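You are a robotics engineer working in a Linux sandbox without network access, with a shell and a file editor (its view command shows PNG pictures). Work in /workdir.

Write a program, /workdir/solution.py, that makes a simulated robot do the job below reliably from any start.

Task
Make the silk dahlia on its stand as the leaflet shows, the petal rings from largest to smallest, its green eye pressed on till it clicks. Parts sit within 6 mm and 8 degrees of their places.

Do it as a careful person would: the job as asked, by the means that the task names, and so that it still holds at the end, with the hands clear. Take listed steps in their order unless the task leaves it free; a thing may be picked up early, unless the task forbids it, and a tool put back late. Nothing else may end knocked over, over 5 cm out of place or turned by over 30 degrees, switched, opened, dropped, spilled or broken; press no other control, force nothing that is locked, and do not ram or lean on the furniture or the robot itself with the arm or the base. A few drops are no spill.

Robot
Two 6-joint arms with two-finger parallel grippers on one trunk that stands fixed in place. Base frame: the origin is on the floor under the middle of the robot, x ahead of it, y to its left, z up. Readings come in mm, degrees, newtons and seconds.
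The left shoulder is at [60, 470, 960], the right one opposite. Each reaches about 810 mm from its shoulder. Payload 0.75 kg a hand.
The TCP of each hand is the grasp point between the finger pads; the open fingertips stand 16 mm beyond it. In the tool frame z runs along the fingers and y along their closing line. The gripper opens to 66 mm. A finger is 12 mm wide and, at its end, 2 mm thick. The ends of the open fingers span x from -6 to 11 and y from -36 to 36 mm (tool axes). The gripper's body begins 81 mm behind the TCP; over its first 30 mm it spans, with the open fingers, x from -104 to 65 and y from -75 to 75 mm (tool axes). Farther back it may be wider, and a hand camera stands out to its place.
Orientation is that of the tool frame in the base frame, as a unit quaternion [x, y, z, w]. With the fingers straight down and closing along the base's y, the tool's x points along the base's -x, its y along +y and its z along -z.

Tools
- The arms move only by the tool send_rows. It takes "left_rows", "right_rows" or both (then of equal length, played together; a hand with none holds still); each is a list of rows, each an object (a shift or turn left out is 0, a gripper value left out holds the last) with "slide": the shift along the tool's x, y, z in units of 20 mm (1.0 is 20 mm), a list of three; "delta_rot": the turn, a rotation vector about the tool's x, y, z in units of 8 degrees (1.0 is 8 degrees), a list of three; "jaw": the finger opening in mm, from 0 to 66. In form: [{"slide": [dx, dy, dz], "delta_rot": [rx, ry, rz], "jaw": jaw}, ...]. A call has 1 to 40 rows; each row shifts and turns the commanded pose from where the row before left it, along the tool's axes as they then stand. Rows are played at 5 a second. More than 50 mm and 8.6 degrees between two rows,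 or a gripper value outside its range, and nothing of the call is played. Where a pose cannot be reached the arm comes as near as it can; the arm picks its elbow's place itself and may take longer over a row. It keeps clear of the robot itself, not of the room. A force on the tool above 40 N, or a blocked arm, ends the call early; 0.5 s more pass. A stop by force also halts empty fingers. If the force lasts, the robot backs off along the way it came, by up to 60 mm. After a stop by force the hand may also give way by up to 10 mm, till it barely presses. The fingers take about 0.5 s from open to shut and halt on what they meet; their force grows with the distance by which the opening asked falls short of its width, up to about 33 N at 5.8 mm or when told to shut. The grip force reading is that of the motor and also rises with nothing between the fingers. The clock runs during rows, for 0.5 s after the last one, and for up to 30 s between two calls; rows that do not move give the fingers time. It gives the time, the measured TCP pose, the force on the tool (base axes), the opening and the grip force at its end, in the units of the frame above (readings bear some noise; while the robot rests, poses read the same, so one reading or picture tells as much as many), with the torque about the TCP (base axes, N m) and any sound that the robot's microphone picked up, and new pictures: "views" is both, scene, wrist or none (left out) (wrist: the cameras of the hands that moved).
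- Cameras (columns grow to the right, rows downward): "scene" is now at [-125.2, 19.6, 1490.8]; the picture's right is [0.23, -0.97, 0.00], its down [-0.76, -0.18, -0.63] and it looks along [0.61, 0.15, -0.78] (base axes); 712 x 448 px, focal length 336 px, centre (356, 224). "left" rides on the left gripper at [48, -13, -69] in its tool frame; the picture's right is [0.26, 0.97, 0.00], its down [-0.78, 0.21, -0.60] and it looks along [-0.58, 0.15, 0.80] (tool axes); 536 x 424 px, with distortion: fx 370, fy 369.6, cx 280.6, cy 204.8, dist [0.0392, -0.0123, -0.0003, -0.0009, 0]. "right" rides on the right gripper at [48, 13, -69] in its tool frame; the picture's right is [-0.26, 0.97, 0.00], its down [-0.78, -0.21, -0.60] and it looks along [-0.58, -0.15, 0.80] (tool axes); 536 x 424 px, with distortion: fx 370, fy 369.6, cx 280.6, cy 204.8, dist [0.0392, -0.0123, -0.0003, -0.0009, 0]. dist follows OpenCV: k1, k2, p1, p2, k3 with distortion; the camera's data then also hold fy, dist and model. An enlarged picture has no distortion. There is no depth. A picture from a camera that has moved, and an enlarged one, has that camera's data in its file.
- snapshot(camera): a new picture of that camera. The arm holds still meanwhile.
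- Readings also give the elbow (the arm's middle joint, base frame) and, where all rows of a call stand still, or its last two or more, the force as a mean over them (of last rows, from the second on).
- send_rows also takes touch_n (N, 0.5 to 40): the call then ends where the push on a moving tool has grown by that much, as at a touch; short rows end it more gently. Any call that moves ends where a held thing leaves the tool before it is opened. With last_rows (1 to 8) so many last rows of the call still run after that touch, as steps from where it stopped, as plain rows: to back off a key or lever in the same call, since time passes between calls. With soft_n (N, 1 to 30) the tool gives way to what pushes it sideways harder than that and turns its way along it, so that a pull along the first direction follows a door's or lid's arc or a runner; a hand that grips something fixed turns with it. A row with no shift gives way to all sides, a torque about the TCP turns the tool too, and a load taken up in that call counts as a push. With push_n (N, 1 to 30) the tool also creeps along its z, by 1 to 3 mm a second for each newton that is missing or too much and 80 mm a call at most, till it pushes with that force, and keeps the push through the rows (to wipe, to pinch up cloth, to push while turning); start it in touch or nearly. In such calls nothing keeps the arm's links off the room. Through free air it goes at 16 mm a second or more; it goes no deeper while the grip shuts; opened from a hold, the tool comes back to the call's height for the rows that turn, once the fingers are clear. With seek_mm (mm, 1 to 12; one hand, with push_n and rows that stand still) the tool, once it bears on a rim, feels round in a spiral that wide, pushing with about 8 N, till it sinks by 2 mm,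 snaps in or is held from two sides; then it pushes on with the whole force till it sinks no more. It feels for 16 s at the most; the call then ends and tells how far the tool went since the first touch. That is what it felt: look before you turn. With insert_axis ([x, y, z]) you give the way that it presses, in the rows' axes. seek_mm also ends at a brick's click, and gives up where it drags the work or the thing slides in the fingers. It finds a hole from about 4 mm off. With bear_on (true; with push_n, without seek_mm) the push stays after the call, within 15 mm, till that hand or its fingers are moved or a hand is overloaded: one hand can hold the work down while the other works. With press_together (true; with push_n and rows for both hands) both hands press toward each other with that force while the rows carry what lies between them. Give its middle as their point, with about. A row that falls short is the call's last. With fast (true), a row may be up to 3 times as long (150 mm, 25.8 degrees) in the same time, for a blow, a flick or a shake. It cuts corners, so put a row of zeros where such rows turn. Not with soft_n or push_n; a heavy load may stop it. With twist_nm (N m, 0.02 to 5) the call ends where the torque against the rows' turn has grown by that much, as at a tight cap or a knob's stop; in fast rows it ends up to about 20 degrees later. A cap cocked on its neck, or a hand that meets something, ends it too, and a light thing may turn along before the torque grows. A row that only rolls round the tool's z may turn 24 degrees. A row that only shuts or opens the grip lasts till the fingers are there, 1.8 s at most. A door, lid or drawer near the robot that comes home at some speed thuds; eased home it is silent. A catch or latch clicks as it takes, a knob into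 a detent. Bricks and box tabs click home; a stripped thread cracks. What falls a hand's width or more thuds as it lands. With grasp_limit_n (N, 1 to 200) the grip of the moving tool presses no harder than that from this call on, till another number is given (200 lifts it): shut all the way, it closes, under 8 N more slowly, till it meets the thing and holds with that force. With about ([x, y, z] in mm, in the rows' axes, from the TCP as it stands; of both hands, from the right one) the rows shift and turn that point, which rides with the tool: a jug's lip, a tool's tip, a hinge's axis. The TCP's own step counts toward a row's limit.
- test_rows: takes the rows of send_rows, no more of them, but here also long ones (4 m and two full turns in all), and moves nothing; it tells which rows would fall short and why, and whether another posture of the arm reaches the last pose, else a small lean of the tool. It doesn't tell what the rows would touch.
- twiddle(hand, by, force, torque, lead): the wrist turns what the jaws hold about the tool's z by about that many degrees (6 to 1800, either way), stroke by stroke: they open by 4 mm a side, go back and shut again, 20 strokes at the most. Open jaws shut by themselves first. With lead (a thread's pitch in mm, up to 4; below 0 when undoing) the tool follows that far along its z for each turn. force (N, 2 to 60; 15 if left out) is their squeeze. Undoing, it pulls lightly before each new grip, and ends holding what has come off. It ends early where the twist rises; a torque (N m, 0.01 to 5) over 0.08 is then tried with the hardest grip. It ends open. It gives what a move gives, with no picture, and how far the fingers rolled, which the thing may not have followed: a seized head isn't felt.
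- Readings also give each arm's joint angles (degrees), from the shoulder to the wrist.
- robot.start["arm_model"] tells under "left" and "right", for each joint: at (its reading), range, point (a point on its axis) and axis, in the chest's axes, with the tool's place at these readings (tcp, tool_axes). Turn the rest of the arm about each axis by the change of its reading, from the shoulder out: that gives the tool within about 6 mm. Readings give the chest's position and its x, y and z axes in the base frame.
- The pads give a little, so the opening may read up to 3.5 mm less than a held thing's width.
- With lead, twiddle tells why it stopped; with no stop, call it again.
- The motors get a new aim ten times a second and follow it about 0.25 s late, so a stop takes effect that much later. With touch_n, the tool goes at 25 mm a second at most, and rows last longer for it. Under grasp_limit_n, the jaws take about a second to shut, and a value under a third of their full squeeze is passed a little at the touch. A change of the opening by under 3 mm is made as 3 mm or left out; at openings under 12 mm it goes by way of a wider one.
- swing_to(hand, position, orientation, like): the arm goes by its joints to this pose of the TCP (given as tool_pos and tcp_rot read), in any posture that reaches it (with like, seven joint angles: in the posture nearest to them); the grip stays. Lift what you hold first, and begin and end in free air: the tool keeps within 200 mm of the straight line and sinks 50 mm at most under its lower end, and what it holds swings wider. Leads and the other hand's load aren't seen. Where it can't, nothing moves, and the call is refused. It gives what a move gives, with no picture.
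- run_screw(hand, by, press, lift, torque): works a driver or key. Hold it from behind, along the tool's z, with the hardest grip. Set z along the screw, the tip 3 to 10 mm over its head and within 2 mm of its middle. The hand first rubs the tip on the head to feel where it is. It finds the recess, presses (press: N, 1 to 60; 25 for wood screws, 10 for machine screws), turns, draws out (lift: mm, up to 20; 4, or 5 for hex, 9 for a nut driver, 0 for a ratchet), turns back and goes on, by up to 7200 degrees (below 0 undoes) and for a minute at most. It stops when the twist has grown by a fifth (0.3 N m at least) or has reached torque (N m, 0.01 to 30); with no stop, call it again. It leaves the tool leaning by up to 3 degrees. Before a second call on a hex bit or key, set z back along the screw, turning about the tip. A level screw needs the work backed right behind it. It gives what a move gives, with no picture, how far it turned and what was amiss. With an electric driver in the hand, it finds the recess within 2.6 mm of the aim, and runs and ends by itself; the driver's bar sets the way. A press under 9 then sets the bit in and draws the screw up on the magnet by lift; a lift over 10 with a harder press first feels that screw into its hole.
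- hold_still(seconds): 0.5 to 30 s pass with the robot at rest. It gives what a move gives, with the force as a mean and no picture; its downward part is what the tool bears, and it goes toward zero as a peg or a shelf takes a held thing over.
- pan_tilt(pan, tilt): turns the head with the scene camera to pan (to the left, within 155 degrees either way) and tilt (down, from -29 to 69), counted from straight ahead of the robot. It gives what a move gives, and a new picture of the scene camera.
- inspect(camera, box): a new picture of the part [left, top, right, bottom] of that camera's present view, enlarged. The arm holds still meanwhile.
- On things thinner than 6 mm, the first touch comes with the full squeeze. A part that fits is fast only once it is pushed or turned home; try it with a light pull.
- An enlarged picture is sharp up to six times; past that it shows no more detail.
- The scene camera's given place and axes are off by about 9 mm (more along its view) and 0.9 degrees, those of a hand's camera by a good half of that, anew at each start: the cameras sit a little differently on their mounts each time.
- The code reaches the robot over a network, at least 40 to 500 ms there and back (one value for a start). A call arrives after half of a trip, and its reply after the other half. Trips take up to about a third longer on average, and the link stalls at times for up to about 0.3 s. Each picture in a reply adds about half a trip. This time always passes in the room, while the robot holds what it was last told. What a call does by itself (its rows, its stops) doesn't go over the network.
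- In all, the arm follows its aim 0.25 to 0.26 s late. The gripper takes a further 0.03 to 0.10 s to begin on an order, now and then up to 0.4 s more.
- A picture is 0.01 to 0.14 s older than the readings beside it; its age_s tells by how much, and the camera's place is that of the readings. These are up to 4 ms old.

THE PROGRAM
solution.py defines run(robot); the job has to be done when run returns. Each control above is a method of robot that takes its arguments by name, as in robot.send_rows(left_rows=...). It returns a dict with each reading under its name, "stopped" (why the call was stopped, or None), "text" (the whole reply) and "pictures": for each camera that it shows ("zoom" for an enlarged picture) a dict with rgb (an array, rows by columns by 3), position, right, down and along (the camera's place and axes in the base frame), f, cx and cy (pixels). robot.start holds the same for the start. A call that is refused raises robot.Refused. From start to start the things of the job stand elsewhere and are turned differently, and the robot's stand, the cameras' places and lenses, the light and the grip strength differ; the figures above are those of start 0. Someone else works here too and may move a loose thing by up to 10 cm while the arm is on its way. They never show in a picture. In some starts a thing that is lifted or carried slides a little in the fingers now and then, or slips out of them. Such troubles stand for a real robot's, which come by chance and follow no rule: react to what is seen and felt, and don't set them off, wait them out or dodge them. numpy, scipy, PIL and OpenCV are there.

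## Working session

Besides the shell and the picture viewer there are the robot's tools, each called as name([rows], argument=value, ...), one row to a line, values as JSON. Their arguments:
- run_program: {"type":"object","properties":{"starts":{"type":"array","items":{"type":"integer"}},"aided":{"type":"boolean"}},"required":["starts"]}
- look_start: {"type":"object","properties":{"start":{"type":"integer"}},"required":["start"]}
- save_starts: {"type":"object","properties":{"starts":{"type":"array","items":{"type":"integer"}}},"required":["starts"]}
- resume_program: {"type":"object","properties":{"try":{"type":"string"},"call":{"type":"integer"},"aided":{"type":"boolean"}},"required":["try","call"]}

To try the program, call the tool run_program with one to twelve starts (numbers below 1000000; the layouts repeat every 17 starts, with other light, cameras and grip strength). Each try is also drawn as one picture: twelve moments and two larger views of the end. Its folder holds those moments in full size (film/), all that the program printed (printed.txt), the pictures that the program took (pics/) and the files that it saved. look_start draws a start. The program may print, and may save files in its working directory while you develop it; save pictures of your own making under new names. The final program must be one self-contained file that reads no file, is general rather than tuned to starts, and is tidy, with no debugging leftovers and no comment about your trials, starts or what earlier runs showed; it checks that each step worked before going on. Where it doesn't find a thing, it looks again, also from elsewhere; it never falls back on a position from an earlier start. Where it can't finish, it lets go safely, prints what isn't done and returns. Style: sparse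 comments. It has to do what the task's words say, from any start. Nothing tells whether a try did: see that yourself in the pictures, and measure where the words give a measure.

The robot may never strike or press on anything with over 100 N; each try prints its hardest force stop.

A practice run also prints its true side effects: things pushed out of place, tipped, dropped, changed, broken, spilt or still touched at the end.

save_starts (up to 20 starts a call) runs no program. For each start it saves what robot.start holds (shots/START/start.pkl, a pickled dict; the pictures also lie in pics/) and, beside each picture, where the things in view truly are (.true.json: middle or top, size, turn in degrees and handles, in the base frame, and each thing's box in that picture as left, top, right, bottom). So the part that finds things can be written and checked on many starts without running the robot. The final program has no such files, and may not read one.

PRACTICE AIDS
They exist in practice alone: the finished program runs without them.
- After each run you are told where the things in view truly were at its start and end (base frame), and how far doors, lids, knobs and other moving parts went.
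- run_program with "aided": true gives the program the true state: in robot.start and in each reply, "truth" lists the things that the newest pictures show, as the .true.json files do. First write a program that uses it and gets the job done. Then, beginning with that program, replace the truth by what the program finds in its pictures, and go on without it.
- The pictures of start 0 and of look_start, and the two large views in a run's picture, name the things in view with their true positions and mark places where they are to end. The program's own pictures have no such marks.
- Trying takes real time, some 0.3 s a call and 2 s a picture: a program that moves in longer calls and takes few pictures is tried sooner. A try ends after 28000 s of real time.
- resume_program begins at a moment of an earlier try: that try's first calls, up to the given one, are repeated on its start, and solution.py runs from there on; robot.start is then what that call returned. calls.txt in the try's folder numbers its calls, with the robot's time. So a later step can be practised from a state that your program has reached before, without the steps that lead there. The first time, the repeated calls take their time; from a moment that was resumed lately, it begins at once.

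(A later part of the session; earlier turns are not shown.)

run_program(starts=[227,228,229,230,231,232,233,234])

```text
start 227: the program ran to its end; ended at 1380 s after 864 calls; force stops 0; side effects: none; picture: runs/083_start227/film.png
truly, at the start (base frame, mm): flower stand middle [440.0, -38.0, 760.0], turned -58.0 degrees; dahlia stem middle [552.0, -358.0, 837.0], turned -90.0 degrees; dahlia leaf collar middle [513.0, -240.0, 757.0], turned -90.0 degrees; dahlia leaf collar middle [594.0, -199.0, 757.0], turned -117.0 degrees; dahlia calyx middle [445.0, -200.0, 754.0], turned -90.0 degrees; petal ring middle [625.0, 350.0, 748.0], turned 108.0 degrees; petal ring middle [327.0, 261.0, 758.0], turned 83.0 degrees; petal ring middle [447.0, 400.0, 760.0], turned 42.0 degrees; petal ring middle [447.0, 241.0, 761.0], turned 71.0 degrees; petal ring middle [312.0, -147.0, 755.0], turned 174.0 degrees; petal ring middle [627.0, -316.0, 754.0], turned -18.0 degrees; stamen crown middle [591.0, -390.0, 755.0], turned 95.0 degrees; flower eye middle [452.0, -376.0, 755.0], turned 25.0 degrees; dahlia trimmings board middle [465.0, -280.0, 757.0], turned -90.0 degrees; dahlia parts board middle [450.0, 330.0, 747.0], turned -94.0 degrees
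truly, at the end (base frame, mm): flower stand middle [440.0, -38.0, 760.0], turned -58.0 degrees; dahlia leaf collar middle [441.0, -37.0, 811.0], turned -75.0 degrees; dahlia leaf collar middle [441.0, -37.0, 829.0], turned -78.0 degrees; petal ring middle [442.0, -36.0, 856.0], turned 49.0 degrees; petal ring middle [442.0, -36.0, 869.0], turned -108.0 degrees; petal ring middle [442.0, -36.0, 881.0], turned -166.0 degrees; petal ring middle [442.0, -36.0, 891.0], turned -92.0 degrees; petal ring middle [442.0, -36.0, 900.0], turned 151.0 degrees; petal ring middle [442.0, -36.0, 907.0], turned 155.0 degrees; stamen crown middle [442.0, -36.0, 911.0], turned 116.0 degrees; flower eye middle [442.0, -36.0, 921.0], turned 127.0 degrees; dahlia parts board middle [450.0, 330.0, 747.0], turned -94.0 degrees; dahlia trimmings board middle [464.0, -280.0, 757.0], turned -90.0 degrees

start 228: the program ran to its end; ended at 1347 s after 815 calls; force stops 0; side effects: none; picture: runs/083_start228/film.png
truly, at the start (base frame, mm): flower stand middle [414.0, 54.0, 760.0], turned -13.0 degrees; dahlia stem middle [602.0, -308.0, 837.0], turned -90.0 degrees; dahlia leaf collar middle [569.0, -196.0, 757.0], turned 77.0 degrees; dahlia leaf collar middle [630.0, -190.0, 757.0], turned -90.0 degrees; dahlia calyx middle [495.0, -150.0, 754.0], turned -90.0 degrees; petal ring middle [661.0, 471.0, 754.0], turned -36.0 degrees; petal ring middle [476.0, 274.0, 758.0], turned 125.0 degrees; petal ring middle [484.0, 468.0, 760.0], turned -73.0 degrees; petal ring middle [360.0, 418.0, 754.0], turned -19.0 degrees; petal ring middle [385.0, -97.0, 755.0], turned 111.0 degrees; petal ring middle [411.0, -363.0, 753.0], turned 60.0 degrees; stamen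 crown middle [459.0, -254.0, 755.0], turned -123.0 degrees; flower eye middle [641.0, -313.0, 755.0], turned 131.0 degrees; dahlia trimmings board middle [515.0, -230.0, 757.0], turned -90.0 degrees; dahlia parts board middle [531.0, 381.0, 747.0], turned -90.0 degrees
truly, at the end (base frame, mm): flower stand middle [414.0, 54.0, 760.0], turned -13.0 degrees; dahlia leaf collar middle [413.0, 55.0, 829.0], turned 167.0 degrees; dahlia leaf collar middle [413.0, 55.0, 811.0], turned -18.0 degrees; petal ring middle [412.0, 56.0, 856.0], turned 60.0 degrees; petal ring middle [412.0, 56.0, 869.0], turned -53.0 degrees; petal ring middle [412.0, 57.0, 881.0], turned 149.0 degrees; petal ring middle [412.0, 57.0, 891.0], turned -139.0 degrees; petal ring middle [412.0, 57.0, 900.0], turned 26.0 degrees; petal ring middle [412.0, 57.0, 907.0], turned -123.0 degrees; stamen crown middle [412.0, 57.0, 911.0], turned 7.0 degrees; flower eye middle [412.0, 57.0, 921.0], turned -120.0 degrees; dahlia parts board middle [531.0, 381.0, 747.0], turned -90.0 degrees

start 229: the program ran to its end; ended at 1409 s after 761 calls; force stops 0; side effects: none; picture: runs/083_start229/film.png
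truly, at the start (base frame, mm): flower stand middle [469.0, -54.0, 760.0], turned -163.0 degrees; dahlia stem middle [552.0, -358.0, 837.0], turned -90.0 degrees; dahlia leaf collar middle [513.0, -240.0, 757.0], turned -90.0 degrees; dahlia leaf collar middle [613.0, -176.0, 757.0], turned 92.0 degrees; dahlia calyx middle [441.0, -162.0, 754.0], turned 95.0 degrees; petal ring middle [591.0, 420.0, 754.0], turned -49.0 degrees; petal ring middle [424.0, 172.0, 756.0], turned 95.0 degrees; petal ring middle [330.0, 310.0, 760.0], turned 22.0 degrees; petal ring middle [594.0, 183.0, 761.0], turned 129.0 degrees; petal ring middle [355.0, -181.0, 762.0], turned 101.0 degrees; petal ring middle [459.0, -412.0, 754.0], turned 140.0 degrees; stamen crown middle [621.0, -350.0, 752.0], turned 120.0 degrees; dahlia trimmings board middle [465.0, -280.0, 757.0], turned -90.0 degrees; dahlia parts board middle [474.0, 300.0, 747.0], turned -89.0 degrees; dahlia leaflet middle [778.0, 8.0, 873.0], turned -91.0 degrees
truly, at the end (base frame, mm): flower stand middle [469.0, -54.0, 760.0], turned -163.0 degrees; dahlia leaf collar middle [468.0, -55.0, 811.0], turned 67.0 degrees; dahlia leaf collar middle [468.0, -54.0, 829.0], turned 65.0 degrees; petal ring middle [467.0, -55.0, 856.0], turned 168.0 degrees; petal ring middle [468.0, -55.0, 869.0], turned 125.0 degrees; petal ring middle [467.0, -55.0, 881.0], turned -163.0 degrees; petal ring middle [467.0, -55.0, 891.0], turned 133.0 degrees; petal ring middle [466.0, -55.0, 900.0], turned 66.0 degrees; petal ring middle [466.0, -55.0, 907.0], turned -136.0 degrees; stamen crown middle [466.0, -55.0, 911.0], turned -108.0 degrees; flower eye middle [466.0, -55.0, 921.0], turned -133.0 degrees; dahlia parts board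 middle [474.0, 300.0, 747.0], turned -89.0 degrees

start 230: the program ran to its end; ended at 1331 s after 806 calls; force stops 0; side effects: none; picture: runs/083_start230/film.png
truly, at the start (base frame, mm): flower stand middle [457.0, -10.0, 760.0], turned 129.0 degrees; dahlia stem middle [558.0, -320.0, 837.0], turned -91.0 degrees; dahlia leaf collar middle [521.0, -202.0, 757.0], turned -91.0 degrees; dahlia leaf collar middle [588.0, -203.0, 757.0], turned -91.0 degrees; dahlia calyx middle [453.0, -161.0, 754.0], turned -91.0 degrees; petal ring middle [547.0, 394.0, 754.0], turned -87.0 degrees; petal ring middle [397.0, 243.0, 758.0], turned -65.0 degrees; petal ring middle [366.0, 434.0, 760.0], turned -52.0 degrees; petal ring middle [580.0, 260.0, 761.0], turned 171.0 degrees; petal ring middle [336.0, -147.0, 762.0], turned 101.0 degrees; petal ring middle [608.0, -350.0, 760.0], turned -51.0 degrees; stamen crown middle [394.0, -346.0, 755.0], turned -153.0 degrees; flower eye middle [361.0, -231.0, 755.0], turned 22.0 degrees; dahlia trimmings board middle [472.0, -241.0, 757.0], turned -91.0 degrees; dahlia parts board middle [468.0, 335.0, 747.0], turned -87.0 degrees
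truly, at the end (base frame, mm): flower stand middle [457.0, -10.0, 760.0], turned 129.0 degrees; dahlia leaf collar middle [458.0, -10.0, 811.0], turned 36.0 degrees; dahlia leaf collar middle [459.0, -10.0, 829.0], turned 33.0 degrees; dahlia calyx middle [459.0, -10.0, 844.0], turned -124.0 degrees; petal ring middle [460.0, -10.0, 856.0], turned -21.0 degrees; petal ring middle [460.0, -11.0, 869.0], turned 53.0 degrees; petal ring middle [460.0, -10.0, 881.0], turned 72.0 degrees; petal ring middle [460.0, -10.0, 891.0], turned 103.0 degrees; petal ring middle [460.0, -10.0, 900.0], turned 160.0 degrees; petal ring middle [461.0, -10.0, 907.0], turned -156.0 degrees; stamen crown middle [461.0, -11.0, 911.0], turned -28.0 degrees; flower eye middle [461.0, -10.0, 921.0], turned -154.0 degrees; dahlia parts board middle [467.0, 335.0, 747.0], turned -87.0 degrees

start 231: the program ran to its end; ended at 1201 s after 775 calls; force stops 0; side effects: none; picture: runs/083_start231/film.png
truly, at the start (base frame, mm): flower stand middle [467.0, 85.0, 760.0], turned 151.0 degrees; dahlia stem middle [555.0, -283.0, 837.0], turned -96.0 degrees; dahlia leaf collar middle [529.0, -161.0, 757.0], turned -96.0 degrees; dahlia leaf collar middle [595.0, -168.0, 757.0], turned -96.0 degrees; dahlia calyx middle [323.0, -116.0, 750.0], turned 93.0 degrees; petal ring middle [558.0, 495.0, 754.0], turned -89.0 degrees; petal ring middle [348.0, 314.0, 758.0], turned 106.0 degrees; petal ring middle [340.0, 507.0, 760.0], turned -24.0 degrees; petal ring middle [481.0, 334.0, 761.0], turned 122.0 degrees; petal ring middle [333.0, -201.0, 762.0], turned 72.0 degrees; petal ring middle [393.0, -319.0, 754.0], turned -158.0 degrees; stamen crown middle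 [459.0, -306.0, 755.0], turned 175.0 degrees; flower eye middle [589.0, -255.0, 755.0], turned 40.0 degrees; dahlia trimmings board middle [477.0, -196.0, 757.0], turned -96.0 degrees; dahlia parts board middle [434.0, 401.0, 747.0], turned -87.0 degrees
truly, at the end (base frame, mm): flower stand middle [467.0, 85.0, 760.0], turned 151.0 degrees; dahlia leaf collar middle [468.0, 84.0, 811.0], turned -41.0 degrees; dahlia leaf collar middle [468.0, 83.0, 829.0], turned -41.0 degrees; petal ring middle [468.0, 83.0, 856.0], turned -150.0 degrees; petal ring middle [468.0, 83.0, 869.0], turned -10.0 degrees; petal ring middle [468.0, 83.0, 881.0], turned -174.0 degrees; petal ring middle [469.0, 83.0, 891.0], turned 0.0 degrees; petal ring middle [469.0, 82.0, 900.0], turned -112.0 degrees; petal ring middle [469.0, 82.0, 907.0], turned 4.0 degrees; stamen crown middle [469.0, 82.0, 911.0], turned -32.0 degrees; flower eye middle [469.0, 82.0, 921.0], turned -69.0 degrees; dahlia parts board middle [434.0, 401.0, 747.0], turned -87.0 degrees

start 232: the program ran to its end; ended at 1266 s after 770 calls; force stops 0; side effects: none; picture: runs/083_start232/film.png
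truly, at the start (base frame, mm): flower stand middle [474.0, 111.0, 760.0], turned 25.0 degrees; dahlia stem middle [555.0, -268.0, 837.0], turned -87.0 degrees; dahlia leaf collar middle [510.0, -153.0, 757.0], turned -87.0 degrees; dahlia leaf collar middle [592.0, -116.0, 757.0], turned -81.0 degrees; dahlia calyx middle [449.0, -154.0, 754.0], turned -98.0 degrees; petal ring middle [602.0, 438.0, 754.0], turned 14.0 degrees; petal ring middle [392.0, 307.0, 758.0], turned 163.0 degrees; petal ring middle [443.0, 448.0, 760.0], turned 51.0 degrees; petal ring middle [538.0, 287.0, 761.0], turned 74.0 degrees; petal ring middle [316.0, -93.0, 762.0], turned 150.0 degrees; petal ring middle [364.0, -217.0, 760.0], turned 142.0 degrees; stamen crown middle [507.0, -266.0, 755.0], turned -44.0 degrees; flower eye middle [592.0, -307.0, 755.0], turned -112.0 degrees; dahlia trimmings board middle [464.0, -195.0, 757.0], turned -87.0 degrees
truly, at the end (base frame, mm): flower stand middle [474.0, 111.0, 760.0], turned 25.0 degrees; dahlia leaf collar middle [475.0, 113.0, 829.0], turned -22.0 degrees; dahlia leaf collar middle [475.0, 112.0, 811.0], turned -22.0 degrees; dahlia calyx middle [474.0, 113.0, 844.0], turned 11.0 degrees; petal ring middle [475.0, 113.0, 856.0], turned 171.0 degrees; petal ring middle [474.0, 114.0, 869.0], turned -114.0 degrees; petal ring middle [474.0, 114.0, 881.0], turned 116.0 degrees; petal ring middle [475.0, 114.0, 891.0], turned 72.0 degrees; petal ring middle [475.0, 115.0, 900.0], turned 59.0 degrees; petal ring middle [475.0, 115.0, 907.0], turned -44.0 degrees; stamen crown middle [475.0, 115.0, 911.0], turned 63.0 degrees; flower eye middle [475.0, 115.0, 921.0], turned -128.0 degrees; dahlia parts board middle [464.0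, 335.0, 747.0], turned -96.0 degrees

start 233: the program ran to its end; ended at 1332 s after 816 calls; force stops 0; side effects: none; picture: runs/083_start233/film.png
truly, at the start (base frame, mm): flower stand middle [487.0, 68.0, 760.0], turned -36.0 degrees; dahlia stem middle [552.0, -358.0, 837.0], turned -90.0 degrees; dahlia leaf collar middle [488.0, -148.0, 751.0], turned 107.0 degrees; dahlia leaf collar middle [578.0, -180.0, 757.0], turned 85.0 degrees; dahlia calyx middle [711.0, -326.0, 746.0], turned 99.0 degrees; petal ring middle [584.0, 381.0, 754.0], turned -26.0 degrees; petal ring middle [334.0, 172.0, 758.0], turned -12.0 degrees; petal ring middle [384.0, 416.0, 759.0], turned -46.0 degrees; petal ring middle [550.0, 214.0, 761.0], turned -90.0 degrees; petal ring middle [393.0, -197.0, 762.0], turned 75.0 degrees; petal ring middle [387.0, -375.0, 760.0], turned -161.0 degrees; stamen crown middle [558.0, -399.0, 755.0], turned 32.0 degrees; flower eye middle [502.0, -339.0, 755.0], turned -42.0 degrees; dahlia trimmings board middle [465.0, -280.0, 757.0], turned -90.0 degrees; dahlia parts board middle [465.0, 290.0, 747.0], turned -90.0 degrees
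truly, at the end (base frame, mm): flower stand middle [487.0, 68.0, 760.0], turned -36.0 degrees; dahlia leaf collar middle [488.0, 67.0, 829.0], turned 141.0 degrees; dahlia leaf collar middle [488.0, 68.0, 811.0], turned 146.0 degrees; petal ring middle [488.0, 66.0, 856.0], turned -51.0 degrees; petal ring middle [488.0, 66.0, 869.0], turned -84.0 degrees; petal ring middle [488.0, 65.0, 881.0], turned 93.0 degrees; petal ring middle [488.0, 65.0, 891.0], turned -95.0 degrees; petal ring middle [488.0, 65.0, 900.0], turned -155.0 degrees; petal ring middle [489.0, 65.0, 907.0], turned 18.0 degrees; stamen crown middle [489.0, 65.0, 911.0], turned -38.0 degrees; flower eye middle [488.0, 65.0, 921.0], turned 65.0 degrees; dahlia parts board middle [464.0, 291.0, 747.0], turned -90.0 degrees; dahlia trimmings board middle [465.0, -280.0, 757.0], turned -90.0 degrees

start 234: the program ran to its end; ended at 1155 s after 744 calls; force stops 0; side effects: none; picture: runs/083_start234/film.png
truly, at the start (base frame, mm): flower stand middle [378.0, 20.0, 760.0], turned -20.0 degrees; dahlia stem middle [502.0, -308.0, 837.0], turned -90.0 degrees; dahlia leaf collar middle [463.0, -190.0, 757.0], turned -90.0 degrees; dahlia leaf collar middle [579.0, -160.0, 751.0], turned 91.0 degrees; dahlia calyx middle [255.0, -353.0, 749.0], turned -8.0 degrees; petal ring middle [530.0, 423.0, 754.0], turned 68.0 degrees; petal ring middle [381.0, 241.0, 758.0], turned -79.0 degrees; petal ring middle [363.0, 373.0, 760.0], turned 116.0 degrees; petal ring middle [516.0, 252.0, 761.0], turned -79.0 degrees; petal ring middle [295.0, -112.0, 762.0], turned 135.0 degrees; petal ring middle [296.0, -227.0, 760.0], turned 45.0 degrees; stamen crown middle [536.0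, -264.0, 755.0], turned 96.0 degrees; flower eye middle [310.0, -297.0, 755.0], turned 57.0 degrees; dahlia trimmings board middle [415.0, -230.0, 757.0], turned -90.0 degrees; dahlia parts board middle [419.0, 311.0, 747.0], turned -79.0 degrees
truly, at the end (base frame, mm): flower stand middle [378.0, 20.0, 760.0], turned -20.0 degrees; dahlia leaf collar middle [379.0, 21.0, 811.0], turned -60.0 degrees; dahlia leaf collar middle [379.0, 21.0, 829.0], turned 116.0 degrees; petal ring middle [380.0, 21.0, 856.0], turned -5.0 degrees; petal ring middle [380.0, 22.0, 869.0], turned 168.0 degrees; petal ring middle [380.0, 22.0, 881.0], turned -3.0 degrees; petal ring middle [380.0, 22.0, 891.0], turned -127.0 degrees; petal ring middle [381.0, 22.0, 900.0], turned -20.0 degrees; petal ring middle [380.0, 22.0, 907.0], turned 169.0 degrees; stamen crown middle [381.0, 22.0, 911.0], turned 161.0 degrees; flower eye middle [380.0, 22.0, 921.0], turned -172.0 degrees; dahlia parts board middle [416.0, 312.0, 747.0], turned -80.0 degrees
```

```bash
cd /workdir && for s in 227 228 229 230 231 232 233 234; do echo "$s: $(cat runs/083_start$s/printed.txt | head -5)"; done
```

```text
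227: 
228: 
229: 
230: 
231: 
232: 
233: 
234: 
```

View /workdir/runs/083_start233/film.png

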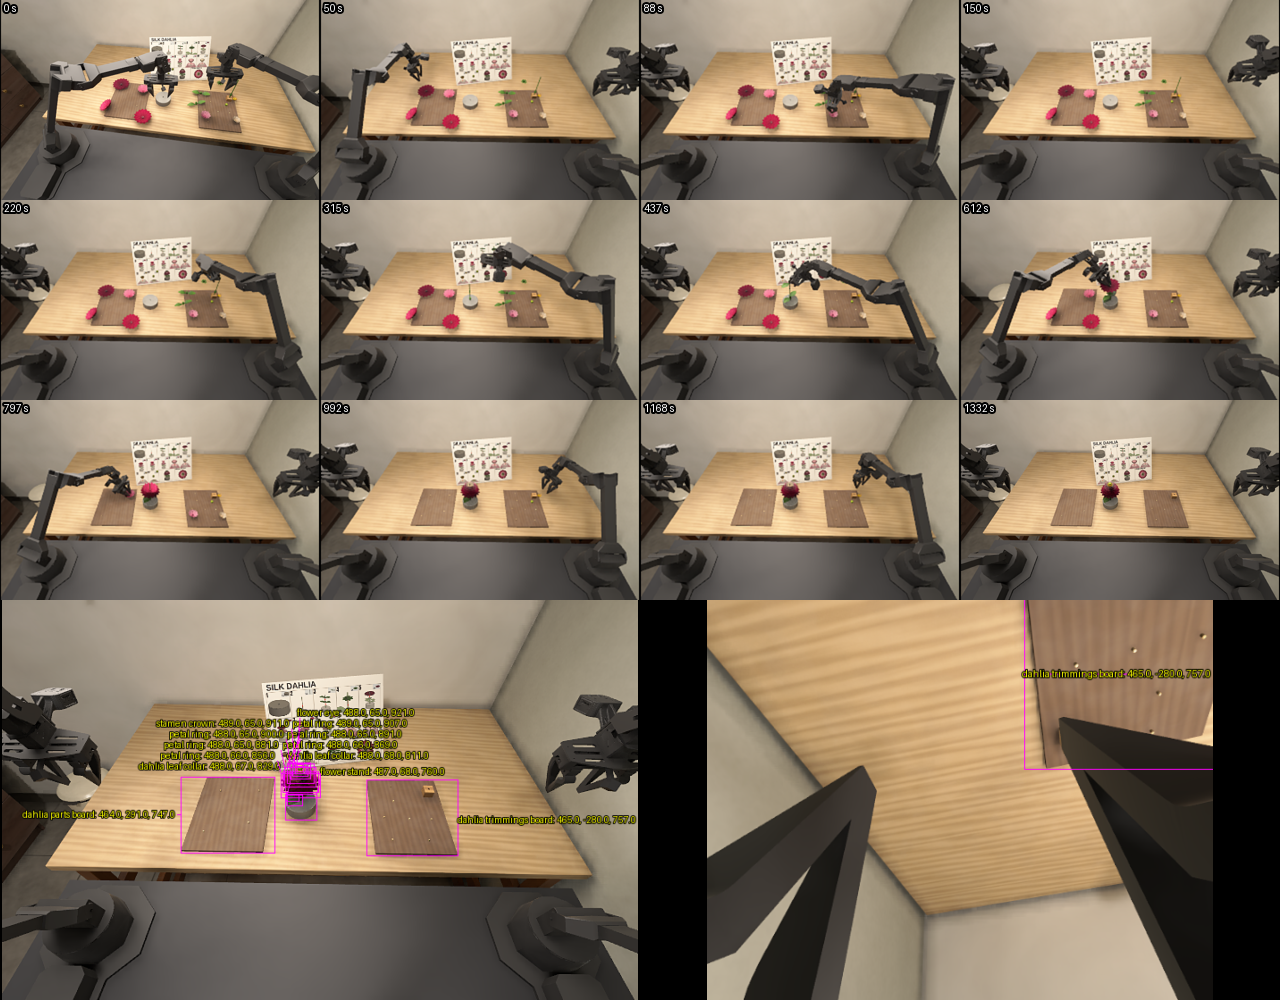

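```bash
cd /workdir && cat src/c_view.py src/d_find.py
```

```text
class Camera:
    """A pinhole camera."""

    def __init__(self, eye, axes, f, middle, size):
        self.eye, self.axes, self.f = np.array(eye, float), np.array(axes, float), f
        self.middle, self.size = np.array(middle), np.array(size)

    def depth(self, points):
        return (points - self.eye) @ self.axes[2]

    def scale(self, point):
        """Pixels a millimetre."""
        return self.f / self.depth(point)

    def project(self, points):
        local = (np.asarray(points) - self.eye) @ self.axes.T
        return self.middle + self.f * local[..., :2] / local[..., 2:]

    def ray(self, pixels):
        local = (np.asarray(pixels) - self.middle) / self.f
        return local @ self.axes[:2] + self.axes[2]

    def on_plane(self, pixels, point, normal=UP):
        ray = self.ray(pixels)
        return self.eye + ray * ((point - self.eye) @ normal / (ray @ normal))[..., None]

    def shows(self, pixels):
        return ((pixels > 1) & (pixels < self.size - 1)).all(-1)

    def box(self, points, border=0.0):
        """The box round these points, for an enlarged picture."""
        points = np.atleast_2d(points)
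        pixels, border = self.project(points), border * self.scale(points.mean(0))
        low, high = pixels.min(0) - border, pixels.max(0) + border
        half = np.clip(((high - low) / self.size).max(), 1 / 6, 1) * self.size / 2
        middle = np.clip((low + high) / 2, half, self.size - half)
        return np.r_[middle - half, middle + half].tolist()


class View(Camera):
    """A picture with its camera."""

    def __init__(self, pic):
        rgb = pic["rgb"]
        super().__init__(pic["position"], [pic["right"], pic["down"], pic["along"]], pic["f"],
                         [pic["cx"], pic["cy"]], rgb.shape[1::-1])
        self.rgb = cv2.GaussianBlur(rgb.astype(np.float32), (0, 0), 0.8)

    def colours(self, pixels):
        grid = (pixels - 0.5).astype(np.float32).reshape(len(pixels), -1, 2)
        found = cv2.remap(self.rgb, grid, None, cv2.INTER_LINEAR, borderMode=cv2.BORDER_REPLICATE)
        return found.reshape(pixels.shape[:-1] + (3,))

    def edges(self, pixels, normals, reach):
        """Offset and strength of the sharpest colour step along each normal."""
        steps = np.arange(-reach - 1, reach + 1.01, 0.5)
        strip = self.colours(pixels[:, None] + normals[:, None] * steps[:, None])
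        slope = norm(strip[:, 4:] - strip[:, :-4]) / 2
        peak = np.clip(slope.argmax(1), 1, slope.shape[1] - 2)
        a, b, c = (slope[np.arange(len(peak)), peak + k] for k in (-1, 0, 1))
        offset = steps[peak + 2] + 0.25 * np.clip((a - c) / np.minimum(a - 2 * b + c, -1e-6), -2, 2)
        return offset, b * ((b >= a) & (b >= c) & self.shows(pixels))


def circle(centre, axis, radius, count=48):
    u, v = cross_axes(axis)
    a = np.arange(count)[:, None] * 2 * np.pi / count
    return centre + radius * (u * np.cos(a) + v * np.sin(a))


def line_outline(view, lines):
    a, b = view.project(lines[:, 0]), view.project(lines[:, 1])
    return (a + b) / 2, unit(b - a)[:, ::-1] * [1, -1]


def circle_lines(centre, axis, radius, count=48):
    points = circle(centre, axis, radius, count)
    return np.stack([points, np.roll(points, -1, 0)], 1)


def hull_lines(view, corners, closed, step):
    """A convex shape's outline in short pieces, without the edges between corners from `closed` on."""
    pixels = view.project(corners)
    hull = cv2.convexHull(pixels.astype(np.float32), returnPoints=False).ravel()
    lines = []
    for a, b in zip(hull, np.roll(hull, -1)):
        if min(a, b) < closed:
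            count = int(norm(pixels[a] - pixels[b]) / view.scale(corners[a]) / step) + 1
            points = np.linspace(corners[a], corners[b], count + 1)
            lines += zip(points[:-1], points[1:])
    return np.array(lines)


def turned_lines(view, top, axis, profile, step, open_end=False):
    """The outline of a convex turned shape, given as (radius, depth below its top)."""
    corners = np.vstack([circle(top - axis * depth, axis, radius) for radius, depth in profile])
    return hull_lines(view, corners, len(corners) - 48 * open_end, step)


def fit_shape(views, shape, top, axis, reaches, doubt=(10, 5)):
    """Shift and tilt shape(view, top, axis) onto the edges; also gives the share of it that lies on one.

    The doubt about the given pose is in mm and degrees."""
    first = top, axis
    for reach in reaches:
        marks = []
        for view in views:
            lines = shape(view, top, axis)
            pixels, normals = line_outline(view, lines)
            offset, strength = view.edges(pixels, normals, reach)
            good = strength > 1.0
            found = pixels + normals * offset[:, None]
            marks.append((view, lines.mean(1)[good] - top, found[good], normals[good], len(good)))
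        sides = np.array(cross_axes(axis))

        def misses(x):
            R = turn(x[3:] @ sides)
            return np.concatenate([np.sum((view.project(top + x[:3] + points @ R.T) - pixels) * normals, 1)
                                   for view, points, pixels, normals, _ in marks])

        def errors(x):
            miss = misses(x) / max(0.6, reach / 6)
            return np.r_[np.sign(miss) * np.sqrt(np.log1p(miss ** 2)), (top + x[:3] - first[0]) / doubt[0],
                         np.degrees(turn(x[3:] @ sides) @ axis - first[1]) / doubt[1]]

        x = least_squares(errors, np.zeros(5), max_nfev=15, xtol=1e-4, ftol=1e-4).x
        share = np.sum(np.abs(misses(x)) < 1.3) / sum(mark[4] for mark in marks)
        top, axis = top + x[:3], turn(x[3:] @ sides) @ axis
    return top, axis, share


RAYS = 192
STEM_LENGTH, KNOB, TIP_HEIGHT = 178.0, 122.0, 143.5  # the knob counts down from the tip, the tip up from the stand
STEM_TIP = ((1, 0), (2.46, 3.5), (2.46, 8))
PROFILES = {"yellow": ((10.9, -4.9), (14.9, -2.8), (14.9, -1.6), (8.7, 8.8)),
            "green": ((1, 0), (2.5, 3.5), (6.4, KNOB), (6.4, KNOB + 11), (2.5, STEM_LENGTH))}
EYE_PROFILE = ((3, 0.3), (6.2, 1.4), (8, 3.7), (8, 13.4), (7.4, 14))


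def edge_field(view, scale):
    """Edge directions as doubled angles, with strong edges counting no more than clear ones."""
    small = cv2.resize(view.rgb, None, fx=scale, fy=scale, interpolation=cv2.INTER_AREA)
    small = cv2.GaussianBlur(np.log(small + 25), (0, 0), 0.6)
    gx, gy = (cv2.Sobel(small, cv2.CV_32F, *d) / 8 for d in ((1, 0), (0, 1)))
    field = np.dstack([(gx * gx - gy * gy).sum(2), (2 * gx * gy).sum(2)])
    return field / (norm(field)[..., None] + 0.03 ** 2)


def candidates(view, guess, axes, shape, detail, spread, sizes=(0.92, 1, 1.08), count=5):
    """Places and axes near the guess at which a shape fits the edges best; detail is in mm."""
    scale = min(1.0, 1 / view.scale(guess) / detail)
    field = edge_field(view, scale)
    middle = view.project(guess)
    best, which, tried = np.full(field.shape[:2], -9, np.float32), np.zeros(field.shape[:2], int), []
    for axis in axes:
        pixels, normals = line_outline(view, shape(view, guess, axis))
        doubled = np.stack([normals[:, 0] ** 2 - normals[:, 1] ** 2, 2 * normals[:, 0] * normals[:, 1]], 1)
        for size in sizes:
            cells = np.round((pixels - middle)[:, ::-1] * scale * size).astype(int)
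            half = np.abs(cells).max()
            kernel = np.zeros((2 * half + 1, 2 * half + 1, 2), np.float32)
            np.add.at(kernel, tuple(cells.T + half), doubled / len(cells))
            score = sum(cv2.filter2D(field[..., k], -1, kernel[..., k], borderType=cv2.BORDER_CONSTANT) for k in (0, 1))
            which[score > best] = len(tried)
            best = np.maximum(best, score)
            tried.append((axis, size))
    rows, columns = np.nonzero((best == ndimage.maximum_filter(best, 7)) & (best > 0.12))
    pixels = (np.stack([columns, rows], 1) + 0.5) / scale
    near = np.nonzero(norm(pixels - middle) < spread * view.scale(guess))[0]
    found = []
    for i in near[np.argsort(-best[rows[near], columns[near]])][:count]:
        axis, size = tried[which[rows[i], columns[i]]]
        found.append((view.eye + view.ray(pixels[i]) * view.depth(guess) / size, axis))
    return found


def axes_round(axis, most):
    """Directions that cover a cone about the axis."""
    u, v = cross_axes(axis)
    found = [axis]
    for tilt in np.arange(14, most + 1, 14):
        for a in np.linspace(0, 2 * np.pi, int(tilt / 2.4), endpoint=False):
            found.append(turn((u * np.cos(a) + v * np.sin(a)) * tilt) @ axis)
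    return found


def circle_poses(view, pixels, radius):
    """The two (centre, axis) of a circle of this radius that is seen through these pixels."""
    ahead = unit(view.ray(pixels.mean(0)))
    frame = np.array([*cross_axes(ahead), ahead])
    local = view.ray(pixels) @ frame.T
    x, y = (local[:, :2] / local[:, 2:]).T
    a, b, c, d, e = np.linalg.lstsq(np.stack([x * x, 2 * x * y, y * y, 2 * x, 2 * y], 1), np.ones(len(x)), rcond=None)[0]
    (low, mid, high), vectors = np.linalg.eigh([[a, b, d], [b, c, e], [d, e, -1]])
    if not low < 0 < mid:
        return []
    along, aside = vectors[:, 0] * np.sign(vectors[2, 0]) @ frame, vectors[:, 2] @ frame
    s, c = np.sqrt((high - mid) / (high - low)), np.sqrt((mid - low) / (high - low))
    return [(view.eye + radius * (k * low * s * aside + high * c * along) / np.sqrt(-low * high), -k * s * aside - c * along)
            for k in (-1, 1)]


def first_edges(view, centre, axis, start, end):
    """Going from one radius of a plain face to another, the radius at which its colour first changes, all round."""
    radii = np.linspace(start, end, int(abs(end - start) * view.scale(centre) * 2) + 8)
    strip = view.colours(view.project(centre + circle(0, axis, 1, RAYS)[:, None] * radii[:, None]))
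    slope = norm(np.gradient(ndimage.gaussian_filter(strip, (1.5, 1.5, 0), mode=("wrap", "nearest", "nearest")), axis=1))
    most, grain = slope.max(1, keepdims=True), np.median(slope[:, :len(radii) // 4])
    ridge = (slope == ndimage.maximum_filter1d(slope, 9, 1)) & (slope > np.clip(3 * grain + 0.12, 0.03 * most, 0.7 * most))
    peak = ridge[:, 1:-1].argmax(1) + 1
    a, b, c = (slope[np.arange(RAYS), peak + k] for k in (-1, 0, 1))
    found = start + (peak + 0.5 * (a - c) / np.minimum(a - 2 * b + c, -1e-9)) * (radii[1] - start)
    return np.where(ridge[:, 1:-1].any(1), found, 0)


def rounded(radii, width):
    """The radii of the ellipse that most of these lie on."""
    a = np.arange(RAYS) * 2 * np.pi / RAYS
    waves = np.stack([np.ones(RAYS), np.cos(a), np.sin(a), np.cos(2 * a), np.sin(2 * a)], 1)
    spacings = np.array([[0, 2, 4, 6, 8], [0, 1.25, 2.5, 3.75, 5], [0, 1, 2, 5, 6.5], [0, 1.5, 3.3, 4.8, 7.3]]) * RAYS / 10
    picks = (np.arange(RAYS)[:, None, None] + spacings.astype(int)).reshape(-1, 5) % RAYS
    fits = np.linalg.solve(waves[picks], radii[picks][..., None])[..., 0] @ waves.T
    fit = fits[np.argmax(np.sum((radii > 0) / (1 + ((fits - radii) / width) ** 2), 1))]
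    for _ in range(4):
        weight = 1 / (1 + ((fit - radii) / width) ** 2)
        fit = waves @ np.linalg.lstsq(waves * weight[:, None], radii * weight, rcond=None)[0]
    return fit


def fit_bore(view, centre, axis, bore, face):
    """Both poses of a bore's rim in a flat, plain face, and a mark up to 1."""
    for _ in range(3):
        pixel = 1 / view.scale(centre)
        found = first_edges(view, centre, axis, bore + 1.9, bore - 1.3)
        radii = rounded(found, 0.7 * pixel)
        rim = view.project(centre + circle(0, axis, 1, RAYS) * radii[:, None])
        poses = circle_poses(view, rim, bore) if np.abs(radii - bore).max() < 2.2 else []
        if not poses:
            return [(centre, axis)] * 2, 0.0
        poses.sort(key=lambda pose: -pose[1] @ axis)
        centre, axis = poses[0]
    outer = first_edges(view, centre, axis, (bore + face) / 2, face + 1.2)
    return poses, np.mean(np.abs(found - radii) < pixel) * min(1, 0.4 + np.mean(np.abs(outer - face) < 0.3 + pixel))


def find_bore(view, guess, axis, bore, face, spread, tilt, posts=()):
    def shape(view, top, axis):
        return np.vstack([circle_lines(top, axis, radius, 96) for radius in (bore, face)])

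    best = [(guess, axis)] * 2, 0.0
    found = candidates(view, guess, axes_round(axis, tilt), shape, bore / 5, spread)
    for centre, start in [*found, (guess, axis), *((centre, axis) for centre, _ in found)]:
        poses, mark = fit_bore(view, centre, start, bore, face)
        if mark > best[1] and 0.8 < view.depth(poses[0][0]) / view.depth(guess) < 1.25 and gap_to(poses[0][0], posts) > 0:
            best = sorted(poses, key=lambda pose: -pose[1] @ axis), mark
        if best[1] > 0.85:
            break
    return best


def find_shape(view, guess, axes, shape, detail, spread, fits=None, tilt=3, count=8):
    """The best fit of a shape near the guess, as (top, axis, share); `fits` can turn a fit down."""
    best = guess, axes[0], 0.0
    for top, axis in candidates(view, guess, axes, shape, detail, spread, (0.96, 1, 1.04), count):
        reach = max(4, int(1.5 * detail * view.scale(guess)))
        found = fit_shape([view], shape, top, axis, (reach, max(2, reach // 2), 2), (0.02 * view.depth(guess), tilt))
        if found[2] > best[2] and (fits is None or fits(view, *found[:2])):
            best = found
        if best[2] > 0.85:
            break
    return best


def tip_lines(view, top, axis):
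    return np.vstack([circle_lines(top, axis, 1, 48), turned_lines(view, top, axis, STEM_TIP, 0.35, True)])


def hole_lines(view, top, axis):
    return np.vstack([circle_lines(top, axis, 4.5), circle_lines(top - 2 * axis, axis, 3.0, 32)])


def rim_lines(view, top, axis):
    return circle_lines(top, axis, 50, 96)


def eye_lines(view, middle, axis):
    return turned_lines(view, middle + 7 * axis, axis, EYE_PROFILE, 1)


def find_eye(view, middle, axes, spread, tilt):
    """Fit the eye's outline to the patch of its own hue."""
    hue, saturation, _ = cv2.split(cv2.cvtColor(view.rgb / 255, cv2.COLOR_RGB2HSV))
    rows, columns = np.indices(hue.shape)
    near = norm(np.dstack([columns, rows]) - view.project(middle)) < (spread + 4) * view.scale(middle)
    lime = near & (np.abs(hue - 74) < 17) & (saturation > 0.4)
    if not lime.any():
        return middle, axes[0], 0.0
    patch = copy.copy(view)
    likeness = np.clip(1.6 - np.abs(hue - np.median(hue[lime])) / 11, 0, 1) * np.clip((saturation - 0.15) / 0.2, 0, 1)
    patch.rgb = np.dstack([120 * cv2.GaussianBlur(likeness, (0, 0), 1)] * 3)
    best = middle, axes[0], 0.0
    for axis in axes:
        found = find_shape(patch, middle, [axis], eye_lines, 0.8, spread, tilt=tilt, count=2)
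        if found[2] > best[2] + 0.03:
            best = found
    return best


def is_green(view, top, axis):
    red, green, blue = np.median(view.colours(view.project(circle(top, axis, 0.6, 16))), 0)
    return green > 0.97 * red and 0.36 * green < blue < 0.9 * green


def is_dark(view, top, axis):
    inner, outer = (view.colours(view.project(circle(top, axis, radius, 16))).sum(1) for radius in (1.5, 7))
    return np.median(inner) < 0.7 * np.percentile(outer, 25)


FEATURES = {"stem's tip": (tip_lines, 0.14, 0.66, is_green),
            "stand's hole": (hole_lines, 0.6, 0.42, is_dark)}


def greenness(colours):
    red, green, blue = np.moveaxis(colours, -1, 0)
    return (green - np.maximum(red, blue)) / (red + green + blue + 10)


def find_rod(view, guess):
    """How far the stem lies to the side of the guess, and that side's direction."""
    side, offsets = unit(np.cross(UP, guess - view.eye)), np.arange(-30, 30, 0.1)
    strip = guess + side * offsets[:, None] + UP * np.arange(-10, 11)[:, None, None]
    green = greenness(view.colours(view.project(strip)).mean(0))
    labels, count = ndimage.label(green > 0.6 * np.percentile(green, 30) + 0.4 * green.max())
    runs = [offsets[labels == label] for label in range(1, count + 1)]
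    middles = [run.mean() for run in runs if 3.5 < np.ptp(run) < 15]
    if not middles or green.max() < 0.03:
        raise Trouble("the stem's foot is not to be seen")
    return min(middles, key=abs), side


def find_leaves(view, top, axis):
    """The direction of a collar's leaves."""
    ways = circle(0, axis, 1, 360)
    green = greenness(view.colours(view.project(top - axis * 14 + ways[:, None] * np.arange(22, 50, 2)[:, None]))) > 0.02
    return ways[np.argmax(ndimage.gaussian_filter1d(green.mean(1).reshape(2, -1).sum(0), 15, mode="wrap"))]


def petal_span(view, top, axis):
    """The width of a pink ring; the gaps between its petals make it some 8 mm less than its size."""
    radii = np.arange(15, 85)
    pixels = view.project(top + circle(0, axis, 1, 96)[:, None] * radii[:, None])
    red, green, blue = np.moveaxis(view.colours(pixels), -1, 0)
    pink = (red + blue - 2 * green) / (red + green + blue + 10)
    ends = np.argmax(pink < 0.6 * np.percentile(pink[:, 5], 25), 1)
    seen = view.shows(pixels[np.arange(96), ends]) & (ends > 0)
    return 2 * np.percentile(radii[ends[seen]], 65) if seen.any() else 2 * radii[-1]


def outline_planes(view, colour, guess):
    """Planes through the camera that touch the patch of this colour nearest the guess, as outward normal and offset."""
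    hue, saturation, _ = cv2.split(cv2.cvtColor(view.rgb / 255, cv2.COLOR_RGB2HSV))
    low, high, least = {"yellow": (28, 58, 0.74), "green": (56, 150, 0.25)}[colour]
    mask = ndimage.binary_opening((hue > low) & (hue < high) & (saturation > least))
    labels = ndimage.label(ndimage.binary_dilation(mask, iterations=4))[0] * mask
    rows, columns = np.nonzero(mask & (np.bincount(labels.ravel())[labels] > 100 * view.scale(guess) ** 2))
    if not len(rows):
        return np.zeros((0, 4))
    pixels = np.stack([columns, rows], 1).astype(np.float32) + 0.5
    nearest = np.argmin(norm(pixels - view.project(guess)))
    hull = cv2.convexHull(pixels[labels[rows, columns] == labels[rows[nearest], columns[nearest]]])[:, 0]
    normals = unit(np.cross(view.ray(np.roll(hull, -1, 0)), view.ray(hull)))
    return np.c_[normals, normals @ view.eye][view.shows(hull) & np.roll(view.shows(hull), -1)]


def fit_outline(planes, profile, guess):
    """The top and axis of a turned shape that touches the planes, and how far off them it is."""
    def misses(x):
        along = planes[:, :3] @ unit(x[3:])
        reach = np.max([radius * np.sqrt(1 - along ** 2) - depth * along for radius, depth in profile], 0)
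        return np.r_[planes[:, :3] @ x[:3] + reach - planes[:, 3], norm(x[3:]) - 1, (x[:3] - guess) / 300]

    fits = [least_squares(misses, np.r_[guess + axis * profile[-1][1] / 2, axis], loss="soft_l1", f_scale=0.5)
            for axis in (UP, -UP, *circle(0, UP, 1, 6))]
    best = min(fits, key=lambda fit: fit.cost)
    return best.x[:3], unit(best.x[3:]), np.median(np.abs(best.fun))


def likely_axis(seen, sight, before, noise, square):
    """A tilt hardly shows from straight ahead: weigh what is seen against what was known. Pads hold a cylinder square."""
    lean, side = np.radians(np.meshgrid(lean_of(before) + np.arange(-60, 60.1, 0.5), np.arange(-40, 40.1, 0.5)))
    axes = np.stack([np.sin(lean) * np.cos(side), np.sin(side), -np.cos(lean) * np.cos(side)], -1).reshape(-1, 3)
    flat = across(np.vstack([seen, axes]), sight)
    squash = (flat[:, :, None] * flat[:, None]).reshape(-1, 9) / 2
    cost = (norm(squash[1:] - squash[0]) / noise) ** 2 + 3 * np.log1p((angle(axes, before) / 2.5) ** 2)
    return axes[np.argmin(cost + 4 * square * np.log1p((axes[:, 1] / 0.025) ** 2))]


def crossing(rays):
    """The point nearest to rays given as (start, direction), and its greatest distance from one."""
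    blocks = [np.eye(3) - np.outer(unit(way), unit(way)) for _, way in rays]
    point = np.linalg.solve(sum(blocks), sum(block @ start for block, (start, _) in zip(blocks, rays)))
    return point, max(norm(block @ (point - start)) for block, (start, _) in zip(blocks, rays))
```

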